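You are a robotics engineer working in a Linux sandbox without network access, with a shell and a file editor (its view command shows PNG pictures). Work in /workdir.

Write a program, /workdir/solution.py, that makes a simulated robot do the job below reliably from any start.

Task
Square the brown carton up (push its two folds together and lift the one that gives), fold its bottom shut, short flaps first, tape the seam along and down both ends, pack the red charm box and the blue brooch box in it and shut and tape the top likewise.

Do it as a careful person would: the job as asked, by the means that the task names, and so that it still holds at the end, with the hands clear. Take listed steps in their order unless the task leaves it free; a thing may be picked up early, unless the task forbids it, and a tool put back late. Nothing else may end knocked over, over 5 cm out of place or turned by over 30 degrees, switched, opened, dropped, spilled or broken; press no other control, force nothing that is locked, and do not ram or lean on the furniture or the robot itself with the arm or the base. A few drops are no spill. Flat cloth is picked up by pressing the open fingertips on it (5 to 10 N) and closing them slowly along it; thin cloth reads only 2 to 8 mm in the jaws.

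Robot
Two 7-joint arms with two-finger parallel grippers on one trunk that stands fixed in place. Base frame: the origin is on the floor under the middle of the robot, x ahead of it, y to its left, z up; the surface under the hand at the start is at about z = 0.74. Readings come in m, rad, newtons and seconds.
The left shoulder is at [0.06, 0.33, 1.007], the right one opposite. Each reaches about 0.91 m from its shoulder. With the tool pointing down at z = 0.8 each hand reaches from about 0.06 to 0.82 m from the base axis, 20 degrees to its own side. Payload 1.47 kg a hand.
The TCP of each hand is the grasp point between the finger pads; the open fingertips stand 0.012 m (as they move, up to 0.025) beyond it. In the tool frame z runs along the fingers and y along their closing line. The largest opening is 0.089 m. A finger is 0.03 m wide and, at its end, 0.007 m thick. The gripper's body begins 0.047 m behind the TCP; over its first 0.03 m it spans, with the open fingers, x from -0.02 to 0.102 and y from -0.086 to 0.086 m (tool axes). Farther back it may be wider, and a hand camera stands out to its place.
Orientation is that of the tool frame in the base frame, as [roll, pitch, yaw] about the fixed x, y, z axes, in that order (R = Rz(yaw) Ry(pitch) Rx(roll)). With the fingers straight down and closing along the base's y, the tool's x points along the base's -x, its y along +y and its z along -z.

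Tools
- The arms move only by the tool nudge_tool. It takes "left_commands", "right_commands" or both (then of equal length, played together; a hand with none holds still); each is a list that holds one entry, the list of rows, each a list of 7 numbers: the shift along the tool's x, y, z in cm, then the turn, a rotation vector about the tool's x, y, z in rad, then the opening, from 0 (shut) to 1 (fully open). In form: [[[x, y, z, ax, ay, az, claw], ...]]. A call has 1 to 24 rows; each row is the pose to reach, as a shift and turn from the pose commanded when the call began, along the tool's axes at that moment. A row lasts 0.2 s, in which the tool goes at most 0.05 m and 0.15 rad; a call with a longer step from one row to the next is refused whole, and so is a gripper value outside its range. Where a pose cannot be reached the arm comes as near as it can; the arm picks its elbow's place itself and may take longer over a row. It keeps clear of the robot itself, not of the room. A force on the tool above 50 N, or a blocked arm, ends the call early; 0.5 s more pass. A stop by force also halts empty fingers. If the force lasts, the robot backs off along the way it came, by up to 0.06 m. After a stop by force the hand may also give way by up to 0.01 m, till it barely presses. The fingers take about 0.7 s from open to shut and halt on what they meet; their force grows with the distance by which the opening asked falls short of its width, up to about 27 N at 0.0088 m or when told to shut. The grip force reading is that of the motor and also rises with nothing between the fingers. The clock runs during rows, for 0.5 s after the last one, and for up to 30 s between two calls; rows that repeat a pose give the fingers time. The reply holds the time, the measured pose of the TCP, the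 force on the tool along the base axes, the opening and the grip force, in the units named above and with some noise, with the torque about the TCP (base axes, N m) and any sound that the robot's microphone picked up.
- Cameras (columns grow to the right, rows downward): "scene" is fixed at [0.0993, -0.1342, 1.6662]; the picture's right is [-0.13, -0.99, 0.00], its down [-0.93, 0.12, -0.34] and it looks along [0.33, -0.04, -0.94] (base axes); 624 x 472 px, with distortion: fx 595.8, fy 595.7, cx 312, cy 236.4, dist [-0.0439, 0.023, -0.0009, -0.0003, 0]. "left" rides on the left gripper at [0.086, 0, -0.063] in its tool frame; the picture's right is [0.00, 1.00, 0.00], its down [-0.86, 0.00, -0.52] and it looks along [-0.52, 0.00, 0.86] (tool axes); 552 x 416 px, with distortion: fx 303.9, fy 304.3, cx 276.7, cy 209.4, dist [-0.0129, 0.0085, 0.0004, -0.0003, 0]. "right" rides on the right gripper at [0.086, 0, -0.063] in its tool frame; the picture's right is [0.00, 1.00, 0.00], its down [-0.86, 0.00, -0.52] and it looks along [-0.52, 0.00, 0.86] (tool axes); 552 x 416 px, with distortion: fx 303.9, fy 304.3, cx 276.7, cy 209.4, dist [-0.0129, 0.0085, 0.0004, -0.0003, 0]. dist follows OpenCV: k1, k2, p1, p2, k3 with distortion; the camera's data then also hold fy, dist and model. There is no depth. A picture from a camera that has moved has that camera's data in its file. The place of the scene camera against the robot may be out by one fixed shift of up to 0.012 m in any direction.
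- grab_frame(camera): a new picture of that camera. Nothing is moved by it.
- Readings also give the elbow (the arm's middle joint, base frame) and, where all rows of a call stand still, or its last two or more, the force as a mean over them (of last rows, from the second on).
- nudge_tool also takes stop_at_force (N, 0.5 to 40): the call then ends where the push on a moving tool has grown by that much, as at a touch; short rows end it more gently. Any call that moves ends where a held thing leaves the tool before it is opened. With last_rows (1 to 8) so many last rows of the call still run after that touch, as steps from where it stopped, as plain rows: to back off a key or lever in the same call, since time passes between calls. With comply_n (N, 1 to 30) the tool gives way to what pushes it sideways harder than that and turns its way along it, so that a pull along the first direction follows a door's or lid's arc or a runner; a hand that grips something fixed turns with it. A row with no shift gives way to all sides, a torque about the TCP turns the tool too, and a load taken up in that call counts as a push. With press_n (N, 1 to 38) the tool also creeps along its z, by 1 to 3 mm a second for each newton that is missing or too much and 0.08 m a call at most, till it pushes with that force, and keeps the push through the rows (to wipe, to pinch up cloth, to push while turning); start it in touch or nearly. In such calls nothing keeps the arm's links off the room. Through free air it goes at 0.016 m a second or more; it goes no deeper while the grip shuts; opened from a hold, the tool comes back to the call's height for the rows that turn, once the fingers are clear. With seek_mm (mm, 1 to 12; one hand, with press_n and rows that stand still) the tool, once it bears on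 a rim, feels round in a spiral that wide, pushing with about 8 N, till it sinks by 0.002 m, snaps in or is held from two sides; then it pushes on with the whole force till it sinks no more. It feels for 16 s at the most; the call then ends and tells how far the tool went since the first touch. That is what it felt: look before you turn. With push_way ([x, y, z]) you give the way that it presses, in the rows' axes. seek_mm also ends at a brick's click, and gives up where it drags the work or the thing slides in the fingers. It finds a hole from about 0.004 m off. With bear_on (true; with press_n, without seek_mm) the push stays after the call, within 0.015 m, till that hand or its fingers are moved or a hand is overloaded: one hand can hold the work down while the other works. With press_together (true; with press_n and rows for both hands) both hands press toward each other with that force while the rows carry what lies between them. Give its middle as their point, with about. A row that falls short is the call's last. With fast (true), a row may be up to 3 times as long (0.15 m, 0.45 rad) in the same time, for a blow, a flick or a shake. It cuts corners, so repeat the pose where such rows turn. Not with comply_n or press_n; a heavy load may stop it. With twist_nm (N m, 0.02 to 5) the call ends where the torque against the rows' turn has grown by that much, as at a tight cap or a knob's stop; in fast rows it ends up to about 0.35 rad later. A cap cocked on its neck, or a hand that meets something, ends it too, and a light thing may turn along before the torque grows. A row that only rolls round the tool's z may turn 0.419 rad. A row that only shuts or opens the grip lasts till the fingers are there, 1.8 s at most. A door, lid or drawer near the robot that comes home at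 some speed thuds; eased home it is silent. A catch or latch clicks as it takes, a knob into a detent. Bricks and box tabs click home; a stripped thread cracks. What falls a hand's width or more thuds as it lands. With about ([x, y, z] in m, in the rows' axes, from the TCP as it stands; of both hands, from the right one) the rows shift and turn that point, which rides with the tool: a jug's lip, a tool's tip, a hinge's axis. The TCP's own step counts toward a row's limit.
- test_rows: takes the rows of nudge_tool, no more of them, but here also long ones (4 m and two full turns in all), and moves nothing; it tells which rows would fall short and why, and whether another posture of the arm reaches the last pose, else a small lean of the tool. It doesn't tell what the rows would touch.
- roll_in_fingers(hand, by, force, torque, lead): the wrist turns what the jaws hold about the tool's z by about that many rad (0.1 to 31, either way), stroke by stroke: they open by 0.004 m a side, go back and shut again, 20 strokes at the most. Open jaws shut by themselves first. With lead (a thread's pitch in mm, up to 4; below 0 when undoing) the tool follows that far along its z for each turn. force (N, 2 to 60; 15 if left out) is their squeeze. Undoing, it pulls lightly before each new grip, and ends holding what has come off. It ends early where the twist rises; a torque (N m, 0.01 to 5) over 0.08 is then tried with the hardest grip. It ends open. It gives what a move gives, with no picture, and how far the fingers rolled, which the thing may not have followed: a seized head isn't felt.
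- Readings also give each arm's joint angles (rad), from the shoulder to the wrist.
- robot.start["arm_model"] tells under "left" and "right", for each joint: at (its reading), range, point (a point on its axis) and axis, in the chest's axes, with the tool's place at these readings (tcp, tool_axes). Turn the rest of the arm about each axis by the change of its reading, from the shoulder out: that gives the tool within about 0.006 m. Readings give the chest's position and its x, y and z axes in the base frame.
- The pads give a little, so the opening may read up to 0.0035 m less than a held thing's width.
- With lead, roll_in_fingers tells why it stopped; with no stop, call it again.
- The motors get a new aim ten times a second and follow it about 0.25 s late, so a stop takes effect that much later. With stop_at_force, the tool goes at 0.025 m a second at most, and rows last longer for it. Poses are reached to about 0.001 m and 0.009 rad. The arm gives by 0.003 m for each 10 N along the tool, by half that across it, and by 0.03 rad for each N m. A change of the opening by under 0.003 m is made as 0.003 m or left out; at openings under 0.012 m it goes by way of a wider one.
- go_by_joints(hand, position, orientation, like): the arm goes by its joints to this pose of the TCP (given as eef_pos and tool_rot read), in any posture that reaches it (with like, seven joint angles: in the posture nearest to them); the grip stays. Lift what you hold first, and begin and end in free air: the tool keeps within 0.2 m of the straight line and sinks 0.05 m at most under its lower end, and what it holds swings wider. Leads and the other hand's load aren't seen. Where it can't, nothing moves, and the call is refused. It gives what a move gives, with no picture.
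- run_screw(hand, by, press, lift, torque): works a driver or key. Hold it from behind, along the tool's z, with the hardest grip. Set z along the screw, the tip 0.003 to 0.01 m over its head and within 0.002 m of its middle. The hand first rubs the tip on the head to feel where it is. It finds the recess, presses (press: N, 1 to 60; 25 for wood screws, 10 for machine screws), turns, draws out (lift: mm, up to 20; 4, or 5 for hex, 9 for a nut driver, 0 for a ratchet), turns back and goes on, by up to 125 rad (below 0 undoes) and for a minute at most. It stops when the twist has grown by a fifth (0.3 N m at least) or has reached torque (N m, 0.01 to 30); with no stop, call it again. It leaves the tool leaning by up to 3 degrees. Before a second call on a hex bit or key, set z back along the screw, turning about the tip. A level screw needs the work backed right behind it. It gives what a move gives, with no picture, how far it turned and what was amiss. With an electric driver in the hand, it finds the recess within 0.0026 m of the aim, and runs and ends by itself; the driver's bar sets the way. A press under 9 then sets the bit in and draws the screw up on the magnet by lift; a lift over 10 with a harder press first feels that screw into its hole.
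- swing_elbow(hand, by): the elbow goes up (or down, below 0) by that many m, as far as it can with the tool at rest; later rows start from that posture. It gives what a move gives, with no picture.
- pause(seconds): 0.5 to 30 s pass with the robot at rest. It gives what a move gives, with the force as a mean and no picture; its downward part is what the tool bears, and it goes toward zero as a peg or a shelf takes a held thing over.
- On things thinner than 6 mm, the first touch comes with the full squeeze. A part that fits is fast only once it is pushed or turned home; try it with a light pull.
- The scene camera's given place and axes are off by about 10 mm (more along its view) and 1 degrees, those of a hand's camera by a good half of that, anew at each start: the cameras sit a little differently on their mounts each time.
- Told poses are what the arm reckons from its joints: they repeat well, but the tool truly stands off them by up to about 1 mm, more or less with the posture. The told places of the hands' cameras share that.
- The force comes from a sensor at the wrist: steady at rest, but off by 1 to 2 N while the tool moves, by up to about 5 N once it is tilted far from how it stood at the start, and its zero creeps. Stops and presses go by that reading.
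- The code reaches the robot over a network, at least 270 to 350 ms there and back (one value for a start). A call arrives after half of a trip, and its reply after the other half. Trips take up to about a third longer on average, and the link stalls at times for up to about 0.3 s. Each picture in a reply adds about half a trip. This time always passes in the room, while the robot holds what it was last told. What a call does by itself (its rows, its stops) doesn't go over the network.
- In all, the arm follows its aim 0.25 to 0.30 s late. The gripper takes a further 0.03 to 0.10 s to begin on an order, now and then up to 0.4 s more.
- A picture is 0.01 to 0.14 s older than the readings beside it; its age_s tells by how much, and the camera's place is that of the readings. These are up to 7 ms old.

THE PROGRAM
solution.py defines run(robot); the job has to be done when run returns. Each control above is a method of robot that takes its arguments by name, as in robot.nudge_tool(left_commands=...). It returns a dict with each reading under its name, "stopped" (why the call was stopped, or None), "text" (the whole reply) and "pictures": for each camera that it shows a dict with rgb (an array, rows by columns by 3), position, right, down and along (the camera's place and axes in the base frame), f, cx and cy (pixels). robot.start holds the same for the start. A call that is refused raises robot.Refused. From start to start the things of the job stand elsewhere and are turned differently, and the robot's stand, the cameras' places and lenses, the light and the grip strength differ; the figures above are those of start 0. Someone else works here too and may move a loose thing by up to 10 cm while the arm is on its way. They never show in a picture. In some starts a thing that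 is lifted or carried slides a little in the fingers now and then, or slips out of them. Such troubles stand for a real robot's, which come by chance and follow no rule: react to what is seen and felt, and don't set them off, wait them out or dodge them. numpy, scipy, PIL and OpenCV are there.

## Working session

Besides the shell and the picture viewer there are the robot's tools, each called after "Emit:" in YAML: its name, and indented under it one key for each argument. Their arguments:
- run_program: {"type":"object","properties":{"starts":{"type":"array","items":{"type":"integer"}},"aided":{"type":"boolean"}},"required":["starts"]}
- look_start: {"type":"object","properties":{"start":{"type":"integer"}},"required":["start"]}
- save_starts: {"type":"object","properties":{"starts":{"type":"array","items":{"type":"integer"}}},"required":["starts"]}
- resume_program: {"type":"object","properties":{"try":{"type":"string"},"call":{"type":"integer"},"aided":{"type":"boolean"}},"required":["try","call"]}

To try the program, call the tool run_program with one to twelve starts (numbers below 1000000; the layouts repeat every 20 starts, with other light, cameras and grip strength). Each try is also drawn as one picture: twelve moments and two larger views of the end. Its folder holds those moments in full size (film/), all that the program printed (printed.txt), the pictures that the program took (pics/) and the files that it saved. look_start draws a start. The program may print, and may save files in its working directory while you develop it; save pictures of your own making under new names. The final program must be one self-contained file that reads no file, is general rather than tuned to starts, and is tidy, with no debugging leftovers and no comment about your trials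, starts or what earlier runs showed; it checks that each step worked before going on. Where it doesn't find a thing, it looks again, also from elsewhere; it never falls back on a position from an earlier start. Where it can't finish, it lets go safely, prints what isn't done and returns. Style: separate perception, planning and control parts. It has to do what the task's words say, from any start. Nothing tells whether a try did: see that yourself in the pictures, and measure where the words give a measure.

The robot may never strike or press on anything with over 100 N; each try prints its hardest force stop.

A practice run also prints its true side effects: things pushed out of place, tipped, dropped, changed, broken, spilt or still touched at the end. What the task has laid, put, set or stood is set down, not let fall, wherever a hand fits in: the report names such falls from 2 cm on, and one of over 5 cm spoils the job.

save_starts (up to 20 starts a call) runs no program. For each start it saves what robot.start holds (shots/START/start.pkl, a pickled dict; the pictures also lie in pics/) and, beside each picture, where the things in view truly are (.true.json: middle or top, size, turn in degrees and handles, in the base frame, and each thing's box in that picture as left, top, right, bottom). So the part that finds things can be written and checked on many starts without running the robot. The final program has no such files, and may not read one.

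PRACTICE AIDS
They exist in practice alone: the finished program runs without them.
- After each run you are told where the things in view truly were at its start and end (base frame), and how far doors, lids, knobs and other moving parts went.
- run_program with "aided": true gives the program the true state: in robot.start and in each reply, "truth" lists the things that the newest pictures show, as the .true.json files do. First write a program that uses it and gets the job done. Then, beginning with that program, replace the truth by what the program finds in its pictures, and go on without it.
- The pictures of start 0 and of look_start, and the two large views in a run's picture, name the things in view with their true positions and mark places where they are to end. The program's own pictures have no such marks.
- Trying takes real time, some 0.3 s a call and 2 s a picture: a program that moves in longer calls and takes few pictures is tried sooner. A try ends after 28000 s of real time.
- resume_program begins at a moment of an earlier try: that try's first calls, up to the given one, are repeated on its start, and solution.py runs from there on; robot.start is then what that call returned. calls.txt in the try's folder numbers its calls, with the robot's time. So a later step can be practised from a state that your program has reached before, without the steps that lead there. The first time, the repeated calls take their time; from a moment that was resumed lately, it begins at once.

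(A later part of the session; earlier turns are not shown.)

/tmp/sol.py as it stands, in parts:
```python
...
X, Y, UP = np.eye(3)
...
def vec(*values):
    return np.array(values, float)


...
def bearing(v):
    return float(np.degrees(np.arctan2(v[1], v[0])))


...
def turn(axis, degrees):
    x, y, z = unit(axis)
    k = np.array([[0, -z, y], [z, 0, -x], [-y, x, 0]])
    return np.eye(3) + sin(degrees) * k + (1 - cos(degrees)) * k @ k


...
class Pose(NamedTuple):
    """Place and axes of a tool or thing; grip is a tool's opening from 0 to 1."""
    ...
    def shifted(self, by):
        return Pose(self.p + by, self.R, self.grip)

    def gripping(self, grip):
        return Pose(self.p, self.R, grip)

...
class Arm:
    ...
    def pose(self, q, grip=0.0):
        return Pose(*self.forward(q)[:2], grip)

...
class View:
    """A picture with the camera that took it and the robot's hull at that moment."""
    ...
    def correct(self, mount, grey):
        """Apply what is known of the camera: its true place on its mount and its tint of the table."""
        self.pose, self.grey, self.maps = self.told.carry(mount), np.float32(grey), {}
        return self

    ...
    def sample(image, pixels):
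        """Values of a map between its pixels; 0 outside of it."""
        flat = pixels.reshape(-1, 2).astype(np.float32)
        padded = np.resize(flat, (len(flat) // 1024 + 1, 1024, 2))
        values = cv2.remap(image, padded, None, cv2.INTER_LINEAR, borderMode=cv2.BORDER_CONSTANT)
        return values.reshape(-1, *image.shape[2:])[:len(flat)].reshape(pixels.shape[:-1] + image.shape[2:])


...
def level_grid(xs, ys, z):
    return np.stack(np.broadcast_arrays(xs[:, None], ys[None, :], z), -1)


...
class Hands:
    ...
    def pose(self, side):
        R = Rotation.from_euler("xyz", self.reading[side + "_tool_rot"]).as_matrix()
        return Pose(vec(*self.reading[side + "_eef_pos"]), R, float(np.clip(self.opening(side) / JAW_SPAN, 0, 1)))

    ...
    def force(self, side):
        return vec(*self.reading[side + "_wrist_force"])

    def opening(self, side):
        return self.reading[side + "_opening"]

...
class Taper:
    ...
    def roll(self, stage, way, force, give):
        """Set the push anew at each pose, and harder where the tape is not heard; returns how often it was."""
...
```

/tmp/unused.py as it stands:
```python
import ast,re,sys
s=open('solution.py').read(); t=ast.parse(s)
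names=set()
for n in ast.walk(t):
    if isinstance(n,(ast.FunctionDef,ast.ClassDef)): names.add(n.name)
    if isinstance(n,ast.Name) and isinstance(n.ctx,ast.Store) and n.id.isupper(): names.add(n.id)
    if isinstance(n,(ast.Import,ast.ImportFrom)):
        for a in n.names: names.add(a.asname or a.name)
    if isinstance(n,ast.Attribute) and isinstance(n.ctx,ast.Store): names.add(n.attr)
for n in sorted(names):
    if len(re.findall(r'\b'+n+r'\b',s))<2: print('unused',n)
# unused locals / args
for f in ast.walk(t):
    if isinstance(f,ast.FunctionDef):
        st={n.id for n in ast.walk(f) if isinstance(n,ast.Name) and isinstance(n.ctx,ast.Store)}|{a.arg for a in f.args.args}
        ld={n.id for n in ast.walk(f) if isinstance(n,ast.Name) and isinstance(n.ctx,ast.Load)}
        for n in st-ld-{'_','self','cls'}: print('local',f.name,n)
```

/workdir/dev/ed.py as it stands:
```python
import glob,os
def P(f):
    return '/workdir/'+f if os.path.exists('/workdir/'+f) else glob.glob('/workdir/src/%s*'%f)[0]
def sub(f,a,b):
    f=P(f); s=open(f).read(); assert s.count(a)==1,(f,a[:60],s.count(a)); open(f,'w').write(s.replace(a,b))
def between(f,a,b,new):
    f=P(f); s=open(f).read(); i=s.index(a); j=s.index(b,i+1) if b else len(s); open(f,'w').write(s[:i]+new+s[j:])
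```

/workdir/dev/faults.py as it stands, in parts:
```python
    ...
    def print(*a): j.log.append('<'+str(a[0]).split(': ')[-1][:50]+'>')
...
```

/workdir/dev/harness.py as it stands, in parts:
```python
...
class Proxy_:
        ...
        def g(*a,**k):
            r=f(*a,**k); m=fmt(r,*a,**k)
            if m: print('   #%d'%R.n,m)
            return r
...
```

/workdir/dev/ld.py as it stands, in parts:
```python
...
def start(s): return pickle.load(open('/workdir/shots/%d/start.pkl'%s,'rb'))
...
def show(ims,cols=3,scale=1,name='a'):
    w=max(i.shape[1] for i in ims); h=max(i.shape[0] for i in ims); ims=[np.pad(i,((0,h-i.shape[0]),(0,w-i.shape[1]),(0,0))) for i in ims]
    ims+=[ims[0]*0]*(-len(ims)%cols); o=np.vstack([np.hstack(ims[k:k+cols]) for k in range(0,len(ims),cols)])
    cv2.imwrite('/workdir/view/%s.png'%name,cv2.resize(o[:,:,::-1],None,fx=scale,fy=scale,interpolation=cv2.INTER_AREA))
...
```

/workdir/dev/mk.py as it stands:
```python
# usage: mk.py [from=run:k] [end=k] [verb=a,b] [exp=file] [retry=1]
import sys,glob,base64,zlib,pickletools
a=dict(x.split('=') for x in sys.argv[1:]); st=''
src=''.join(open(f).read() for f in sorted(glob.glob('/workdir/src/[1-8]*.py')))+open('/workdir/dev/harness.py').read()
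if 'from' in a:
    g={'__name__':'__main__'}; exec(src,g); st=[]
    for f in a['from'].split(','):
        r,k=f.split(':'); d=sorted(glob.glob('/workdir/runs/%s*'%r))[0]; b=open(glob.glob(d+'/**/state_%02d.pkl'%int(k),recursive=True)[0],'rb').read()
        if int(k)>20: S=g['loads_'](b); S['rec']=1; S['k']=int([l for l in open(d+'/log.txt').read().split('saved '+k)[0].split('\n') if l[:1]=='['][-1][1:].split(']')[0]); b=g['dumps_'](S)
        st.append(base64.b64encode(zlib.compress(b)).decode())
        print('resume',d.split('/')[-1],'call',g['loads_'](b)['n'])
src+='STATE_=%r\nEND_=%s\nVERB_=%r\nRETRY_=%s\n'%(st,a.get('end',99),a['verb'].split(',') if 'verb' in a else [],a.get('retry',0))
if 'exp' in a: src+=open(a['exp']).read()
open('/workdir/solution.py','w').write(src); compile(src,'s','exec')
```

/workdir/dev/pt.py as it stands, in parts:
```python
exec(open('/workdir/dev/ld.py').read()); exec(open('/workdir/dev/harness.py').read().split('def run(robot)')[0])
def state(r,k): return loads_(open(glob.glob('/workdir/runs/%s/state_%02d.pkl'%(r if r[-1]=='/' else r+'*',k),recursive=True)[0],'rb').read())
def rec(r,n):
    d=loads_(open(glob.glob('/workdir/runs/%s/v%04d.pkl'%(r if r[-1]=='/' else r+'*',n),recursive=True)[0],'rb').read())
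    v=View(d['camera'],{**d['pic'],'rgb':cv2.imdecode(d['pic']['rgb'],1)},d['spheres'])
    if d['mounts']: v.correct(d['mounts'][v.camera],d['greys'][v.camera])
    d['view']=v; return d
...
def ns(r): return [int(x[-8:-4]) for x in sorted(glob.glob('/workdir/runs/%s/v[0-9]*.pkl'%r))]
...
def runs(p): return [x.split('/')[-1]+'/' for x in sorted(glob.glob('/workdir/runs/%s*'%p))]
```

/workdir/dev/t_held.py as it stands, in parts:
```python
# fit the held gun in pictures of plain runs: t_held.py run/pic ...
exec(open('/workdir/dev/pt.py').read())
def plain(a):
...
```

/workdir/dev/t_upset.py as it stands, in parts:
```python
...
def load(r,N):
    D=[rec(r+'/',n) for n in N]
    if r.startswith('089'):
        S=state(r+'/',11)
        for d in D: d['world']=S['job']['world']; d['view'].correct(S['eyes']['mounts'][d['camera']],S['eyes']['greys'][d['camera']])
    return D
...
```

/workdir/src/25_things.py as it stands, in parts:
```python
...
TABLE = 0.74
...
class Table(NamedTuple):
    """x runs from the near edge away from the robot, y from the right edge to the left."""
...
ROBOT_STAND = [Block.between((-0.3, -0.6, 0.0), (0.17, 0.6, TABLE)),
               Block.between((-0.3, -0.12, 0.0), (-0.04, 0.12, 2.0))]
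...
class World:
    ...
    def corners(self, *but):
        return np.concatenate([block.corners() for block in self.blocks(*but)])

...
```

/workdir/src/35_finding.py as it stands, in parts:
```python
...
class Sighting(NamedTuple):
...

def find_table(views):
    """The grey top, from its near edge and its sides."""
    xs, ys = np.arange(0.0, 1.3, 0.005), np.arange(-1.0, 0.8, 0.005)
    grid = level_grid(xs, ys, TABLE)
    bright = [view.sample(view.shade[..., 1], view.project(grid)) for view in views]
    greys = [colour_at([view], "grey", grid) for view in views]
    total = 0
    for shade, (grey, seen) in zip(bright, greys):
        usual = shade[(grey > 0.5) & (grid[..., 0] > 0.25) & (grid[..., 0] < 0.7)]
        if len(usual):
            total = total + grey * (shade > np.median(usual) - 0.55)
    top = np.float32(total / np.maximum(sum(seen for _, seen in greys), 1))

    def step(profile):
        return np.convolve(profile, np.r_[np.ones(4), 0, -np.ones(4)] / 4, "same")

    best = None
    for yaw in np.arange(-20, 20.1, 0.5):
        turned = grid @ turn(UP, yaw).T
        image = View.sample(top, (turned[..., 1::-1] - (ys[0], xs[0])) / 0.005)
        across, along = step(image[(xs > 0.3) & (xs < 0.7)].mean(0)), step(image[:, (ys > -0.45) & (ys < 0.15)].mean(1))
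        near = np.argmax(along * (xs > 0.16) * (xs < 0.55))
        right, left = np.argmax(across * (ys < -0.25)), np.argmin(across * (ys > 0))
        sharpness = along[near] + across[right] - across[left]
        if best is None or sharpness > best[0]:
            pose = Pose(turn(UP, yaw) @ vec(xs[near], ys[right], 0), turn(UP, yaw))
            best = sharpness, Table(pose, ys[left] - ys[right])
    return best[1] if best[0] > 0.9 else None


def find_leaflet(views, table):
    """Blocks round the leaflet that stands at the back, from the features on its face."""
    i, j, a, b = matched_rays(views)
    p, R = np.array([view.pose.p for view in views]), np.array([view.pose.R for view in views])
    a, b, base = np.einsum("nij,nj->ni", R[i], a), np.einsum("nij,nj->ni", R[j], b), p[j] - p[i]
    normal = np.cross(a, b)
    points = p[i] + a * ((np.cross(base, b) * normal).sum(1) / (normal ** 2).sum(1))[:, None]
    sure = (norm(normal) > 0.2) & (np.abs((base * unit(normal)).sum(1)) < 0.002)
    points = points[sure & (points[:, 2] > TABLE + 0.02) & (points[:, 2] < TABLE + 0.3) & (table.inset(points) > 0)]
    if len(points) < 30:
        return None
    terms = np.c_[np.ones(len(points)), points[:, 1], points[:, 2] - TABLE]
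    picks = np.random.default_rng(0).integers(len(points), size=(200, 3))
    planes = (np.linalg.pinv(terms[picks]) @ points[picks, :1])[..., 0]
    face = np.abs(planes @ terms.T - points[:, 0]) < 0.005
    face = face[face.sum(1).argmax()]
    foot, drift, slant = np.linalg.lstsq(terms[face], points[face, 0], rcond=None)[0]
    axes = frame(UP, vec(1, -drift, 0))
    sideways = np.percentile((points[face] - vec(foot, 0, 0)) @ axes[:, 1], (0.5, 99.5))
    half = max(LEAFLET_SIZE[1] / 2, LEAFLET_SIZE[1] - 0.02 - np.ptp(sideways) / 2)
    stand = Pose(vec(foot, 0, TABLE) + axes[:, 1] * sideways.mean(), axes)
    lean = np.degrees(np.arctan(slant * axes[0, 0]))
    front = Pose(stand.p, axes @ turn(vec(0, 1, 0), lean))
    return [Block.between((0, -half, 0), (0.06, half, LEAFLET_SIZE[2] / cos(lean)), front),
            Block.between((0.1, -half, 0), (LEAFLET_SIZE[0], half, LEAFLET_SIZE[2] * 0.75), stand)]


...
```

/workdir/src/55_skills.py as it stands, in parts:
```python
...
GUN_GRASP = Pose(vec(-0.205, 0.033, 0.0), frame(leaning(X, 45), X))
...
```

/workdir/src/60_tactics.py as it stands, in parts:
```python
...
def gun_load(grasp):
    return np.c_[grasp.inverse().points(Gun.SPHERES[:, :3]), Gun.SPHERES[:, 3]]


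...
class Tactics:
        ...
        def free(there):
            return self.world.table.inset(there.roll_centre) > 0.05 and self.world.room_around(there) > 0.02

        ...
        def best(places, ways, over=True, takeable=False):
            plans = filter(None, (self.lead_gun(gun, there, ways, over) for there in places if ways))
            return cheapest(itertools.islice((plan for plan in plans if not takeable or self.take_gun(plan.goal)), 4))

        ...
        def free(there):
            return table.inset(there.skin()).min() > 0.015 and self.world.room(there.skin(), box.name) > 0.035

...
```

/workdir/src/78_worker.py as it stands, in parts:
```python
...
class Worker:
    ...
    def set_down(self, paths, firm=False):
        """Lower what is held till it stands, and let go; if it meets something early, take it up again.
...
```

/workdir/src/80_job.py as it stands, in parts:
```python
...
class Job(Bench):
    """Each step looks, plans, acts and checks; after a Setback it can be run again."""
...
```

View /workdir/view/s259.png

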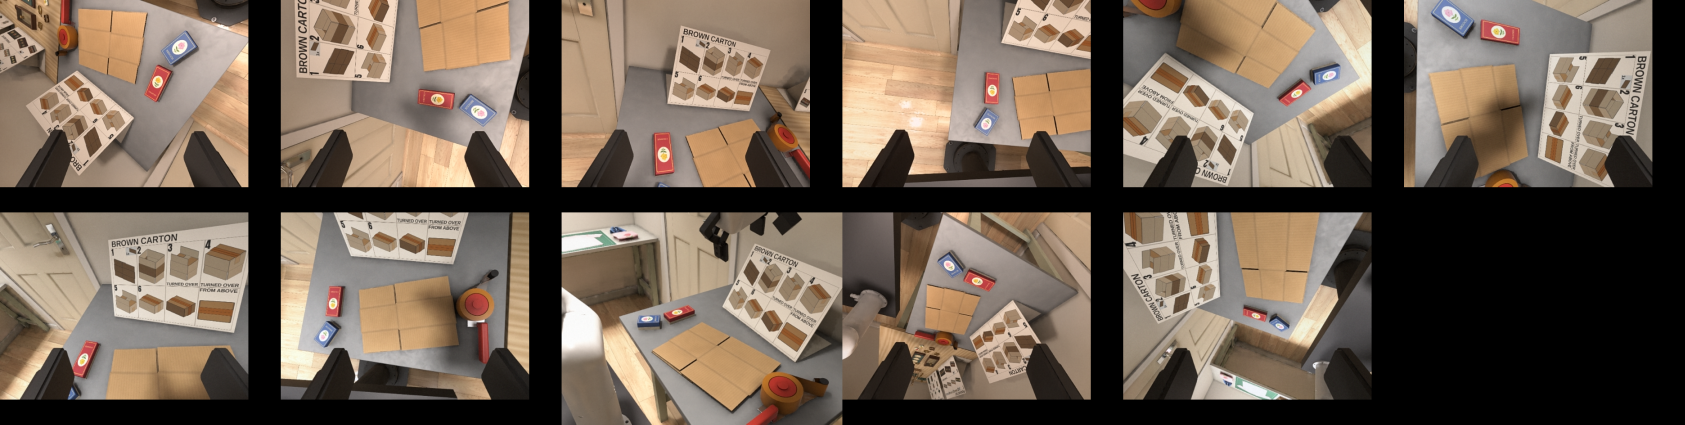

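```bash
cd /workdir && cat > dev/t_table.py <<'E'
# caches find_table's top-view map for all harness surveys -> dev/tops.pkl
exec(open('/workdir/dev/pt.py').read())
src=open('/workdir/src/35_finding.py').read(); body=src[src.index('def find_table'):src.index('    def step(profile)')]
exec(body.replace('def find_table','def top_of')+'    return top,sum(seen for _,seen in greys)\n')
T={}
for r in runs('0[5-9]')+runs('1'):
    n=ns(r[:-1])
    if len(n)<11 or n[0]>30 or not os.path.exists('/workdir/runs/'+r+'state_01.pkl'): continue
    try:
        S=state(r,1); V=[rec(r,k)['view'] for k in n if k<=S['n']]
        for v in V: v.correct(S['eyes']['mounts'][v.camera],S['eyes']['greys'][v.camera])
        T[r]=top_of(V)
    except Exception as e: print(r,repr(e)[:60])
pickle.dump(T,open('/workdir/dev/tops.pkl','wb')); print(len(T))
E
python3 dev/t_table.py | tail -5; cat > /tmp/tb.py <<'E'
exec(open('/workdir/dev/ld.py').read())
T=pickle.load(open('/workdir/dev/tops.pkl','rb'))
src=open('/workdir/src/35_finding.py').read(); body=src[src.index('    def step(profile)'):src.index('def find_leaflet')]
exec('def from_top(top):\n    xs, ys = np.arange(0.0, 1.3, 0.005), np.arange(-1.0, 0.8, 0.005)\n    grid = level_grid(xs, ys, TABLE)\n'+body.replace('return best[1] if best[0] > 0.9 else None','return best'))
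by={}
for r,(top,seen) in T.items():
    s,t=from_top(top); k=int(r[9:-1]); l=t.pose.R.T@t.pose.p; by.setdefault(k%20,[]).append((k,l[0],l[1],l[1]+t.width,bearing(t.pose.R[:,0]),s))
for k in sorted(by):
    A=np.array(by[k]); m=np.median(A,0); print(k,len(A),m[1:5],'w%.3f'%(m[3]-m[2]),'spread',np.ptp(A[:,1:5],axis=0),'sharp %.2f'%A[:,5].min(),[int(a[0]) for a in A if np.abs(a-m)[1:4].max()>0.016])
if sys.argv[1:]: show([np.repeat((255*T[r][0][30:190,40:290]).astype(np.uint8)[::-1,::-1,None],3,2) for r in T if int(r[9:-1]) in(259,179,139,59,245,200,55,60)][:6],6,1.1,'tops')
E
python3 /tmp/tb.py 1
```

```text
092_start145/ EOFError('Ran out of input')
092_start146/ EOFError('Ran out of input')
092_start147/ EOFError('Ran out of input')
092_start148/ EOFError('Ran out of input')
100
0 7 [ 0.205 -0.63   0.155 -3.5  ] w0.785 spread [0.    0.005 0.005 0.   ] sharp 2.24 []
1 6 [ 0.38  -0.675  0.11   6.5  ] w0.785 spread [0.    0.005 0.005 0.5  ] sharp 1.84 []
2 8 [ 0.225 -0.567  0.22  -5.75 ] w0.788 spread [0.005 0.01  0.005 1.   ] sharp 2.06 []
3 3 [ 0.375 -0.54   0.245 -5.5  ] w0.785 spread [0.    0.    0.005 0.5  ] sharp 1.92 []
4 6 [ 0.35  -0.502  0.285  4.25 ] w0.788 spread [0.    0.005 0.01  0.5  ] sharp 2.36 []
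5 9 [ 0.345 -0.485  0.3    0.5  ] w0.785 spread [0.005 0.02  0.02  2.   ] sharp 2.20 []
6 6 [ 0.255 -0.515  0.275  4.5  ] w0.790 spread [0.    0.    0.005 0.   ] sharp 2.30 []
7 6 [ 0.33  -0.575  0.215  2.5  ] w0.790 spread [0.    0.005 0.    0.   ] sharp 2.34 []
8 7 [ 0.24  -0.485  0.3    0.   ] w0.785 spread [0.005 0.01  0.005 1.   ] sharp 2.21 []
9 5 [ 0.23 -0.63  0.16  6.5 ] w0.790 spread [0.005 0.01  0.005 0.5  ] sharp 2.21 []
10 5 [ 0.335 -0.59   0.195  1.5  ] w0.785 spread [0.    0.    0.005 0.5  ] sharp 2.30 []
11 3 [ 0.315 -0.51   0.28   6.   ] w0.790 spread [0.    0.    0.005 0.   ] sharp 2.44 []
12 4 [ 0.29  -0.515  0.268 -6.5  ] w0.783 spread [0.    0.005 0.005 0.   ] sharp 2.19 []
13 5 [ 0.275 -0.545  0.24  -2.5  ] w0.785 spread [0.005 0.005 0.005 0.5  ] sharp 2.40 []
14 2 [ 0.305 -0.472  0.315  1.5  ] w0.788 spread [0.    0.005 0.    0.   ] sharp 2.48 []
15 6 [ 0.258 -0.645  0.14  -1.   ] w0.785 spread [0.005 0.005 0.005 0.   ] sharp 2.25 []
16 3 [ 0.32 -0.56  0.23  0.  ] w0.790 spread [0.    0.005 0.005 0.   ] sharp 2.38 []
17 1 [ 0.32 -0.47  0.32 -4.5 ] w0.790 spread [0. 0. 0. 0.] sharp 1.81 []
18 2 [ 0.385 -0.495  0.293 -6.75 ] w0.788 spread [0.    0.    0.005 0.5  ] sharp 2.19 []
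19 6 [ 0.285 -0.585  0.2   -6.   ] w0.785 spread [0.    0.095 0.    0.   ] sharp 2.17 [259]
```

View /workdir/view/tops.png

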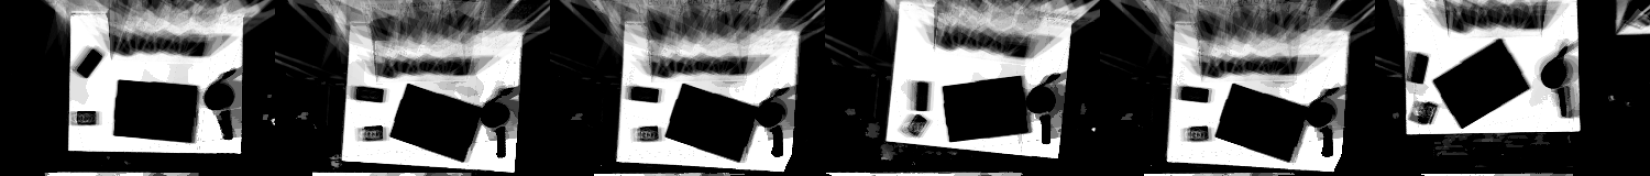

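```bash
cd /workdir && grep -n "^from\|^import" src/10*.py | tr '\n' ';'; echo; python3 - <<'E'
exec(open('dev/ed.py').read())
between('35','''    def step(profile):''','''    return best[1] if best[0] > 0.9''','''    def edge(profile, places, allowed):
        """Where the top begins, and how sharply; beyond the rim of a thing on it there is more of the top."""
        step = np.convolve(profile, np.r_[np.ones(4), 0, -np.ones(4)] / 4, "same")
        beyond = np.max([np.roll(profile, cells) for cells in range(5, 30)], 0)
        index = np.argmax((step - beyond / 2) * allowed)
        return places[index], step[index]

    best = None
    for yaw in np.arange(-20, 20.1, 0.5):
        turned = grid @ turn(UP, yaw).T
        image = View.sample(top, (turned[..., 1::-1] - (ys[0], xs[0])) / 0.005)
        across, along = image[(xs > 0.3) & (xs < 0.7)].mean(0), image[:, (ys > -0.45) & (ys < 0.15)].mean(1)
        (near, right, left), steps = zip(edge(along, xs, (xs > 0.16) & (xs < 0.55)), edge(across, ys, ys < -0.25),
                                         edge(across[::-1], ys[::-1], ys[::-1] > 0))
        if best is None or sum(steps) > best[0]:
            best = sum(steps), Table(Pose(turn(UP, yaw) @ vec(near, right, 0), turn(UP, yaw)), left - right)
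''')
s=open('/tmp/tb.py').read().replace("def step(profile)","def edge(profile")
s=s.replace("exec('def from_top","M=[]\nbody=body.replace('        return places[index]','        sc=(step-beyond/2)*allowed; far=np.abs(places-places[index])>0.025; M.append((yaw,sc[index]-sc[far].max(),step[index]-(step*allowed)[far].max()))\\n        return places[index]')\nMM=[]\nexec('def from_top")
s=s.replace("s,t=from_top(top);","M.clear(); s,t=from_top(top); MM.append([m[1:] for m in M if abs(m[0]-bearing(t.pose.R[:,0]))<.01]);")
s=s.replace("print(k,len(A),m[1:5]","print(k,m[1:5]").replace(",'sharp %.2f'%A[:,5].min()","")
s+="MM=np.array(MM); print('least margins near/right/left: new',np.sort(MM[...,0],0)[:3].T.round(2).tolist(),'old',np.sort(MM[...,1],0)[:3].T.round(2).tolist())\n"
open('dev/t_table2.py','w').write(s)
E
sed -i "s/def step(profile)/def edge(profile/" dev/t_table.py; python3 dev/t_table2.py; awk 'length>120' src/*.py
```

```text
6:import itertools;7:import re;8:from collections import Counter;9:from contextlib import contextmanager, suppress;10:from copy import copy;11:from dataclasses import dataclass, field, replace;12:from functools import cache, partial;13:from typing import Callable, NamedTuple;15:import cv2;16:import numpy as np;17:from scipy.optimize import least_squares;18:from scipy.spatial import cKDTree;19:from scipy.spatial.transform import Rotation;
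0 [ 0.205 -0.63   0.155 -3.5  ] w0.785 spread [0.    0.005 0.005 0.   ] []
1 [ 0.38  -0.675  0.11   6.5  ] w0.785 spread [0.    0.005 0.01  0.5  ] []
2 [ 0.225 -0.567  0.22  -5.75 ] w0.788 spread [0.005 0.01  0.005 1.   ] []
3 [ 0.375 -0.54   0.245 -5.5  ] w0.785 spread [0.    0.    0.005 0.5  ] []
4 [ 0.35  -0.502  0.285  4.25 ] w0.788 spread [0.    0.005 0.01  0.5  ] []
5 [ 0.345 -0.485  0.3    0.5  ] w0.785 spread [0.005 0.02  0.02  2.   ] []
6 [ 0.255 -0.515  0.275  4.5  ] w0.790 spread [0.    0.    0.005 0.   ] []
7 [ 0.33  -0.575  0.215  2.5  ] w0.790 spread [0.    0.005 0.    0.   ] []
8 [ 0.24  -0.485  0.3    0.   ] w0.785 spread [0.005 0.01  0.005 1.   ] []
9 [ 0.23 -0.63  0.16  6.5 ] w0.790 spread [0.005 0.01  0.005 0.5  ] []
10 [ 0.335 -0.59   0.195  1.5  ] w0.785 spread [0.    0.    0.005 0.5  ] []
11 [ 0.315 -0.51   0.28   6.   ] w0.790 spread [0.    0.    0.005 0.   ] []
12 [ 0.29  -0.515  0.268 -6.5  ] w0.783 spread [0.    0.005 0.005 0.   ] []
13 [ 0.275 -0.545  0.24  -2.5  ] w0.785 spread [0.005 0.005 0.005 0.5  ] []
14 [ 0.305 -0.472  0.315  1.5  ] w0.788 spread [0.    0.005 0.    0.   ] []
15 [ 0.258 -0.645  0.14  -1.   ] w0.785 spread [0.005 0.005 0.005 0.   ] []
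16 [ 0.32  -0.555  0.23   0.   ] w0.785 spread [0.    0.005 0.005 0.   ] []
17 [ 0.32 -0.47  0.32 -4.5 ] w0.790 spread [0. 0. 0. 0.] []
18 [ 0.385 -0.495  0.293 -6.75 ] w0.788 spread [0.    0.    0.005 0.5  ] []
19 [ 0.285 -0.585  0.2   -6.   ] w0.785 spread [0.    0.005 0.    0.   ] []
least margins near/right/left: new [[0.12, 0.26, 0.26], [0.05, 0.22, 0.22], [0.57, 0.58, 0.58]] old [[0.14, 0.46, 0.47], [-0.06, 0.11, 0.13], [0.25, 0.26, 0.27]]
```

```bash
cd /workdir && cat >> dev/t_table2.py <<'E'
print([list(T)[i] for i in MM[...,0].argmin(0)])
E
for w in "beyond" "beyond * 0.75"; do for rows in "0.7" "0.85"; do python3 - "$w" $rows <<'E' | tail -2 | cut -c1-110
import sys
w,rows=sys.argv[1:]; sys.argv=sys.argv[:1]
s=open('/workdir/dev/t_table2.py').read().replace("beyond/2",w).replace("M=[]\n","M=[]\nbody=body.replace('beyond / 2',%r).replace('(xs < 0.7)].mean','(xs < %s)].mean')\n"%(w,rows),1)
exec(s)
E
done; done; python3 - <<'E'
exec(open('/workdir/dev/t_table2.py').read().replace("for k in sorted(by):","for k in []:"))
L=[list(T)[i] for i in MM[...,0].argmin(0)][:2]+['112_start259/']
show([np.repeat((255*T[r][0][10:190,20:290]).astype(np.uint8)[::-1,::-1,None],3,2) for r in L],3,1.3,'tops')
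E
```

```text
least margins near/right/left: new [[0.04, 0.05, 0.06], [0.17, 0.18, 0.18], [0.57, 0.57, 0.57]] old [[0.14, 0.
['052_start17/', '112_start259/', '097_start201/']
least margins near/right/left: new [[0.04, 0.05, 0.06], [0.3, 0.3, 0.41], [0.6, 0.6, 0.61]] old [[0.14, 0.46, 
['052_start17/', '058_start25/', '062_start60/']
least margins near/right/left: new [[0.11, 0.15, 0.16], [0.11, 0.2, 0.2], [0.57, 0.58, 0.58]] old [[0.14, 0.46
['052_start17/', '112_start259/', '102_start201/']
least margins near/right/left: new [[0.11, 0.15, 0.16], [0.31, 0.31, 0.4], [0.62, 0.62, 0.62]] old [[0.14, 0.4
['052_start17/', '058_start25/', '058_start41/']
least margins near/right/left: new [[0.12, 0.26, 0.26], [0.05, 0.22, 0.22], [0.57, 0.58, 0.58]] old [[0.14, 0.46, 0.47], [-0.06, 0.11, 0.13], [0.25, 0.26, 0.27]]
['052_start17/', '112_start259/', '102_start201/']
```

View /workdir/view/tops.png

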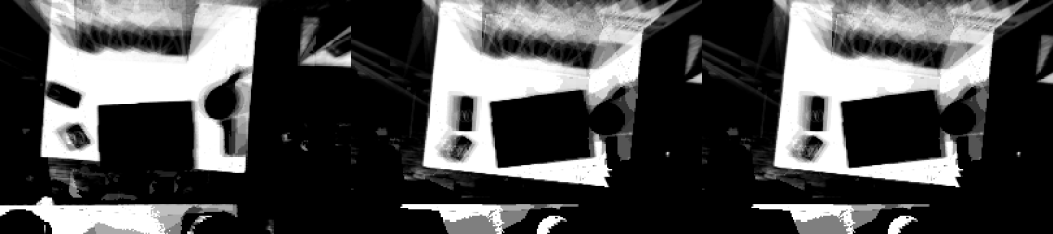

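```bash
cd /workdir && python3 - <<'E'
exec(open('dev/ed.py').read())
sub('35','''        across, along = image[(xs > 0.3) & (xs < 0.7)].mean(0), image[:, (ys > -0.45) & (ys < 0.15)].mean(1)
''','''        across, along = image[(xs > 0.3) & (xs < 0.85)].mean(0), image[:, (ys > -0.55) & (ys < 0.25)].mean(1)
''')
sub('35','(step - beyond / 2)','(step - 0.75 * beyond)')
sub('35','''        image = View.sample(top, (turned[..., 1::-1] - (ys[0], xs[0])) / 0.005)
''','''        off_stand = turned[..., 0] > 0.15
        image = View.sample(top, (turned[..., 1::-1] - (ys[0], xs[0])) / 0.005) * off_stand
''')
s=open('dev/t_table2.py').read().replace("beyond/2","0.75*beyond").replace("'spread',","'%.2f'%A[:,5].min(),'spread',"); open('dev/t_table2.py','w').write(s)
E
python3 dev/t_table2.py | cut -c1-125; grep -n "^ROBOT_STAND" -A2 src/25_things.py
```

```text
0 [ 0.205 -0.63   0.155 -3.5  ] w0.785 1.97 spread [0.    0.005 0.005 0.   ] []
1 [ 0.38  -0.675  0.11   6.5  ] w0.785 1.87 spread [0.005 0.01  0.005 0.5  ] []
2 [ 0.225 -0.565  0.22  -6.   ] w0.785 2.14 spread [0.005 0.005 0.005 0.5  ] []
3 [ 0.375 -0.54   0.245 -5.5  ] w0.785 2.08 spread [0.    0.005 0.005 0.   ] []
4 [ 0.35  -0.502  0.285  4.25 ] w0.788 2.41 spread [0.    0.005 0.01  0.5  ] []
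5 [ 0.345 -0.49   0.295  1.   ] w0.785 2.27 spread [0.005 0.01  0.01  1.   ] []
6 [ 0.255 -0.515  0.275  4.5  ] w0.790 2.36 spread [0. 0. 0. 0.] []
7 [ 0.33  -0.575  0.215  2.5  ] w0.790 2.39 spread [0.    0.005 0.    0.   ] []
8 [ 0.24  -0.49   0.305  0.   ] w0.795 2.16 spread [0.005 0.015 0.01  1.   ] []
9 [ 0.23  -0.625  0.16   6.5  ] w0.785 2.17 spread [0.005 0.005 0.005 0.5  ] []
10 [ 0.335 -0.59   0.195  1.5  ] w0.785 2.33 spread [0.    0.01  0.005 0.5  ] []
11 [ 0.315 -0.51   0.28   6.   ] w0.790 2.49 spread [0.    0.    0.005 0.   ] []
12 [ 0.29  -0.515  0.27  -6.5  ] w0.785 2.26 spread [0.    0.    0.005 0.   ] []
13 [ 0.275 -0.55   0.235 -2.   ] w0.785 2.38 spread [0.005 0.005 0.005 0.   ] []
14 [ 0.305 -0.475  0.313  1.75 ] w0.788 2.48 spread [0.    0.01  0.005 0.5  ] []
15 [ 0.258 -0.645  0.14  -1.   ] w0.785 2.27 spread [0.005 0.005 0.005 0.   ] []
16 [ 0.32  -0.555  0.23   0.   ] w0.785 2.43 spread [0.    0.005 0.005 0.   ] []
17 [ 0.32 -0.47  0.32 -4.5 ] w0.790 1.94 spread [0. 0. 0. 0.] []
18 [ 0.385 -0.492  0.295 -7.   ] w0.788 2.23 spread [0.    0.005 0.    0.   ] []
19 [ 0.285 -0.585  0.2   -6.   ] w0.785 2.17 spread [0.    0.005 0.    0.   ] []
least margins near/right/left: new [[0.18, 0.18, 0.26], [0.31, 0.31, 0.4], [0.62, 0.62, 0.62]] old [[0.26, 0.42, 0.45], [0.23
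['084_start48/', '058_start25/', '058_start41/']
384:ROBOT_STAND = [Block.between((-0.3, -0.6, 0.0), (0.17, 0.6, TABLE)),
385-               Block.between((-0.3, -0.12, 0.0), (-0.04, 0.12, 2.0))]
386-UNSEEN_ROOM = ROBOT_STAND + [Block.between((0.2, -1.2, 0.0), (1.3, 1.2, 0.86)),
```

```bash
cd /workdir && sed -i 's/off_stand = turned\[..., 0\] > 0.15/off_stand = turned[..., 0] > 0.175/' src/35_finding.py && python3 dev/t_table2.py | grep -v "\[\]$" | cut -c1-110; cat > /tmp/lf.py <<'E'
exec(open('/workdir/dev/pt.py').read())
by={}
for r in pickle.load(open('/workdir/dev/tops.pkl','rb')):
    W=state(r,1)['job']['world']; L=W.fixtures[len(ROBOT_STAND):-3]; k=int(r[9:-1])
    if len(L)!=2: print('fallback',r); continue
    by.setdefault(k%20,[]).append((k,L[0].corners()))
print({k:int(1000*max(np.abs(c-np.median([c for _,c in v],0)).max() for _,c in v)) for k,v in sorted(by.items())})
E
python3 /tmp/lf.py
```

```text
least margins near/right/left: new [[0.32, 0.55, 0.55], [0.31, 0.31, 0.4], [0.62, 0.62, 0.62]] old [[0.26, 0.4
['052_start17/', '058_start25/', '058_start41/']
{0: 1, 1: 3, 2: 3, 3: 3, 4: 4, 5: 9, 6: 2, 7: 2, 8: 4, 9: 4, 10: 5, 11: 2, 12: 2, 13: 3, 14: 1, 15: 5, 16: 3, 17: 0, 18: 0, 19: 2}
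```

```bash
cd /workdir && (timeout 570 python3 dev/dry.py 19 119 139 > /tmp/d1.txt 2>&1 &  F=mgc timeout 570 python3 dev/dry.py 5 6 9 > /tmp/d2.txt 2>&1; wait); cut -c1-420 /tmp/d1.txt /tmp/d2.txt
```

```text
19 n451 57s drag squa 2.1 tipp 1.2 shor carr long gun_ TAPE 1.1 yyy tipp tipp carr box_ pack box_ pack shor carr long gun_ TAPE 1.3 yyy
119 n438 63s drag squa 1.1 tipp 1.9 shor carr long gun_ TAPE 1.2 yyy tipp tipp carr box_ pack box_ pack shor carr long gun_ TAPE 1.1 .yyy
139 n458 73s drag squa tipp shor carr long gun_ TAPE 1.2 yyy tipp tipp carr box_ pack box_ pack shor carr long 1.3 gun_ TAPE 1.1 yyy
5 n504 68s MOVE drag squa tipp shor carr long MOVE gun_ TAPE 1.4 ...yyy tipp tipp carr box_ pack box_ MOVE pack MOVE shor carr long MOVE gun_ 1.4 TAPE 1.3 y...yy
6 n534 68s MOVE <Could not square the carton up yet: the hands have no room at the carton> box_ drag squa tipp 1.2 shor carr long MOVE gun_ 1.2 TAPE 1.0 yyy tipp tipp carr box_ pack box_ MOVE pack MOVE shor carr long 1.4 MOVE <Could not take the tape gun yet: the hands have no room at the tape gun> righ R1>1 gun_ 1.4 TAPE 0.7 yyy
9 n505 103s MOVE drag drag squa 1.0 tipp 1.1 shor carr long MOVE gun_ TAPE 0.8 yyy tipp 1.0 tipp 1.2 box_ pack box_ MOVE pack MOVE shor carr long MOVE gun_ TAPE 0.7 yyy
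```

```bash
cd /workdir && python3 - <<'E'
exec(open('/workdir/dev/ld.py').read())
st=start(5)
def plain(o):
    if isinstance(o,dict): return {a:plain(b) for a,b in o.items()}
    if isinstance(o,(list,tuple)): return [plain(a) for a in o]
    return o.tolist() if hasattr(o,'tolist') else o
open('exp/firm.py','w').write('D_=%r\n'%plain({a:st[a] for a in('arm_model','chest position','chest axes')})+'''
def run(robot):
    R=Proxy_(robot,0,D_); job=Job(R); H=job.hands; a=H.aim['right']=H.aim['right'].gripping(0.0); H.load['right']=gun_load(GUN_GRASP)
    mv=H.follow
    def follow(*p,**k):
        r=mv(*p,**k); R.grab_frame(camera='scene'); g=R.T['red tape gun']; print(H.pose('right').p,H.force('right'),H.opening('right'),g['centre'],g.get('tilt'),g['yaw']); return r
    H.follow=follow
    down=a.shifted(UP*(0.785-a.p[2])); free=down.gripping(0.55)
    job.worker.set_down({'right':dict(hover=[a.shifted(UP*0.01)],near=[down.shifted(UP*0.02)],down=[down],release=[free],leave=[free.shifted(vec(0.01,0,0.085))])},firm=True)
''')
E
python3 dev/mk.py exp=exp/firm.py
```

```text
(no output)
```

Emit:
resume_program:
  try: "110_start245"
  call: 300
  aided: true

```text
start 245: the program ran to its end; ended at 566 s after 10 calls; force stops 0; side effects: none; picture: runs/113_start245/film.png
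truly, at the start (base frame, m): brown carton middle [0.524, 0.029, 0.742], turned -59.0 degrees; red charm box middle [0.627, 0.24, 0.755], turned 77.0 degrees; brown carton inside top [0.486, 0.006, 0.818], turned -59.0 degrees; blue brooch box middle [0.431, 0.202, 0.757], turned -111.0 degrees; brown carton back bottom flap middle [0.524, -0.145, 0.751], turned to 0.0 degrees (shut 90.0, open 0.0); brown carton front bottom flap middle [0.448, -0.016, 0.742], turned to 0.0 degrees (shut 90.0, open 0.0); brown carton left bottom flap middle [0.436, 0.012, 0.748], turned to 0.0 degrees (shut 90.0, open 0.0); brown carton back wall middle [0.601, -0.1, 0.751], turned to 178.0 degrees (shut 90.0, open 0.0); brown carton left wall middle [0.509, 0.055, 0.748], turned to 2.0 degrees (shut 90.0, open 0.0); brown carton left top flap middle [0.582, 0.098, 0.748], turned to 0.0 degrees (shut 90.0, open 0.0); brown carton back top flap middle [0.677, -0.055, 0.751], turned to 0.0 degrees (shut 90.0, open 0.0); brown carton front top flap middle [0.601, 0.074, 0.742], turned to 0.0 degrees (shut 90.0, open 0.0); red tape gun middle [0.563, -0.372, 0.769], turned 6.0 degrees; carton leaflet middle [0.864, -0.096, 0.873], turned -89.0 degrees
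truly, at the end (base frame, m): brown carton middle [0.523, -0.056, 0.866], turned -10.0 degrees; red charm box middle [0.627, 0.24, 0.755], turned 77.0 degrees; brown carton inside top [0.536, 0.02, 0.911], turned -10.0 degrees; blue brooch box middle [0.431, 0.202, 0.757], turned -111.0 degrees; red tape gun middle [0.565, -0.371, 0.769], turned 7.0 degrees; square picture glass middle [0.504, -0.625, 0.746], turned -159.0 degrees; square bronze rim middle [0.589, -0.622, 0.745], turned -69.0 degrees; round picture glass middle [0.48, -0.701, 0.746], turned -49.0 degrees; oval brass setting middle [0.571, -0.698, 0.744], turned -77.0 degrees; brown carton left bottom flap middle [0.471, 0.03, 0.913], turned to 90.0 degrees (shut 90.0, open 0.0); brown carton back bottom flap middle [0.549, 0.057, 0.917], turned to 90.3 degrees (shut 90.0, open 0.0); square brass setting middle [0.661, -0.698, 0.744], turned -97.0 degrees; brown carton front bottom flap middle [0.53, -0.018, 0.917], turned to 90.3 degrees (shut 90.0, open 0.0); brown carton left wall middle [0.434, 0.038, 0.866], turned to 87.4 degrees (shut 90.0, open 0.0); brown carton back wall middle [0.556, 0.094, 0.866], turned to 92.6 degrees (shut 90.0, open 0.0); brown carton right bottom flap middle [0.607, 0.009, 0.913], turned to 90.0 degrees (shut 90.0, open 0.0)
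truly, parts that move: brown carton back bottom flap turns from 90 (shut) to 0 (open) degrees: 0 at the start, 0 to 90.3 on the way, 90.3 at the end; brown carton front bottom flap turns from 90 (shut) to 0 (open) degrees: 0 at the start, 0 to 90.3 on the way, 90.3 at the end; brown carton left bottom flap turns from 90 (shut) to 0 (open) degrees: 0 at the start, 0 to 90 on the way, 90 at the end; brown carton back wall turns from 90 (shut) to 0 (open) degrees: 178 at the start, 92.6 to 178 on the way, 92.6 at the end; brown carton left wall turns from 90 (shut) to 0 (open) degrees: 2 at the start, 2 to 87.4 on the way, 87.4 at the end; brown carton left top flap turns from 90 (shut) to 0 (open) degrees: 0 at the start, 0 to 0 on the way, 0 at the end; brown carton back top flap turns from 90 (shut) to 0 (open) degrees: 0 at the start, 0 to 0 on the way, 0 at the end; brown carton front top flap turns from 90 (shut) to 0 (open) degrees: 0 at the start, 0 to 0 on the way, 0 at the end
[ 0.501 -0.395  0.827] [-0.3  0.4 -3.8] 0.022 [0.563, -0.37, 0.796] 11 7.0
[ 0.501 -0.396  0.806] [-0.1  0.1 -1.1] 0.022 [0.565, -0.371, 0.78] 5 6.0
   #5 nudge_tool stopped in row 10 (right hand): the force on the tool changed by as mu
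[ 0.501 -0.396  0.791] [ 0.2  0.2 -2.9] 0.022 [0.565, -0.371, 0.769] 0 7.0
[ 0.501 -0.396  0.792] [0.1 0.4 0.1] 0.0487 [0.565, -0.371, 0.769] 0 7.0
[ 0.511 -0.395  0.87 ] [ 0.   0.  -0.1] 0.0487 [0.565, -0.371, 0.769] 0 7.0
```

```bash
cd /workdir && awk 'length>120' src/*.py; cat src/*.py > solution.py; python3 /tmp/unused.py solution.py; python3 -c "import ast;ast.parse(open('solution.py').read())"; wc -l solution.py; cp solution.py bak/solution_114.py; rm -rf bak/src_114; cp -r src bak/src_114; grep -n "open(\|pickle\|imwrite\|np.save\|truth" solution.py | head; diff bak/solution_108.py solution.py
```

```text
local likely_places score
3079 solution.py
1981:    def lies_open(self, box):
1996:            if not (self.lies_open(goal) and self.passes(self.slides(box, there))):
2008:            if not (self.lies_open(there) and self.take_box(short) and self.passes(self.slides(box, there))):
928,929c928,933
<     def step(profile):
<         return np.convolve(profile, np.r_[np.ones(4), 0, -np.ones(4)] / 4, "same")
---
>     def edge(profile, places, allowed):
>         """Where the top begins, and how sharply; beyond the rim of a thing on it there is more of the top."""
>         step = np.convolve(profile, np.r_[np.ones(4), 0, -np.ones(4)] / 4, "same")
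>         beyond = np.max([np.roll(profile, cells) for cells in range(5, 30)], 0)
>         index = np.argmax((step - 0.75 * beyond) * allowed)
>         return places[index], step[index]
934,941c938,944
<         image = View.sample(top, (turned[..., 1::-1] - (ys[0], xs[0])) / 0.005)
<         across, along = step(image[(xs > 0.3) & (xs < 0.7)].mean(0)), step(image[:, (ys > -0.45) & (ys < 0.15)].mean(1))
<         near = np.argmax(along * (xs > 0.16) * (xs < 0.55))
<         right, left = np.argmax(across * (ys < -0.25)), np.argmin(across * (ys > 0))
<         sharpness = along[near] + across[right] - across[left]
<         if best is None or sharpness > best[0]:
<             pose = Pose(turn(UP, yaw) @ vec(xs[near], ys[right], 0), turn(UP, yaw))
<             best = sharpness, Table(pose, ys[left] - ys[right])
---
>         off_stand = turned[..., 0] > 0.175
>         image = View.sample(top, (turned[..., 1::-1] - (ys[0], xs[0])) / 0.005) * off_stand
>         across, along = image[(xs > 0.3) & (xs < 0.85)].mean(0), image[:, (ys > -0.55) & (ys < 0.25)].mean(1)
>         (near, right, left), steps = zip(edge(along, xs, (xs > 0.16) & (xs < 0.55)), edge(across, ys, ys < -0.25),
>                                          edge(across[::-1], ys[::-1], ys[::-1] > 0))
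>         if best is None or sum(steps) > best[0]:
>             best = sum(steps), Table(Pose(turn(UP, yaw) @ vec(near, right, 0), turn(UP, yaw)), left - right)
1095,1096c1098,1107
<     doubts, windows = vec(0.01, 0.0007, 0.004, 0.008, 0.1, 0.008), (40, 24, 12, 8, 5, 5)
<     fits = [fit_outline(views, lambda x: slid(x).solids(), doubts, windows[first:]) for first in (3, 1, 0)]
---
>     def fitted(widest, droop):
>         start = vec(0, 0, 0, 0, np.radians(droop), 0)
>         windows = [window for window in (40, 24, 12, 8, 5, 5) if window <= widest]
>         change, support = fit_outline(views, lambda x: slid(start + x).solids(), doubts, windows)
>         return start + change, support
> 
>     doubts, fits = vec(0.01, 0.0007, 0.004, 0.008, 0.1, 0.008), []
>     for droop in (0, 10, -10, 20, -20, 30):
>         if all(support < 0.5 for _, support in fits):
>             fits += [fitted(widest, droop) for widest in (8, 24, 40)]
2289c2300
<         self.standing_by = {}
---
>         self.standing_by, self.lifted = {}, {}
2327c2338,2339
<         return side in self.standing_by and norm(self.hands.joints(side) - self.standing_by[side]) < 0.05
---
>         postures = [known[side] for known in (self.standing_by, self.lifted) if side in known]
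>         return any(norm(self.hands.joints(side) - q) < 0.05 for q in postures)
2330c2342,2347
<         """Bring an arm out of the way, to where its camera overlooks the table."""
---
>         """Bring an arm out of the way, to where its camera overlooks the table.
> 
>         A load, which may slip, waits low over the place where it was lifted.
>         """
>         if side in self.lifted and not further and self.reach({side: (self.lifted[side], self.hands.aim[side].grip)}):
>             return
2456,2457c2473,2477
<     def set_down(self, paths):
<         """Lower what is held till it stands, and let go; if it meets something early, take it up again."""
---
>     def set_down(self, paths, firm=False):
>         """Lower what is held till it stands, and let go; if it meets something early, take it up again.
> 
>         Set down firmly, a thing that hangs askew in the fingers is righted by the table.
>         """
2460c2480
<         if not self.hands.move(side, *path["near"], step=0.01, stop_at_force=4.0):
---
>         if not self.hands.move(side, *path["near"], step=0.01, stop_at_force=10.0 if firm else 4.0):
2720a2741
>         self.mover.lifted[side] = self.hands.joints(side)
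2751c2772
<         self.worker.set_down({side: putting_back(there, self.present_grasp(side) or grasp, open_grip)})
---
>         self.worker.set_down({side: putting_back(there, self.present_grasp(side) or grasp, open_grip)}, firm=True)
2757a2779
>         self.mover.lifted.pop(side, None)
```

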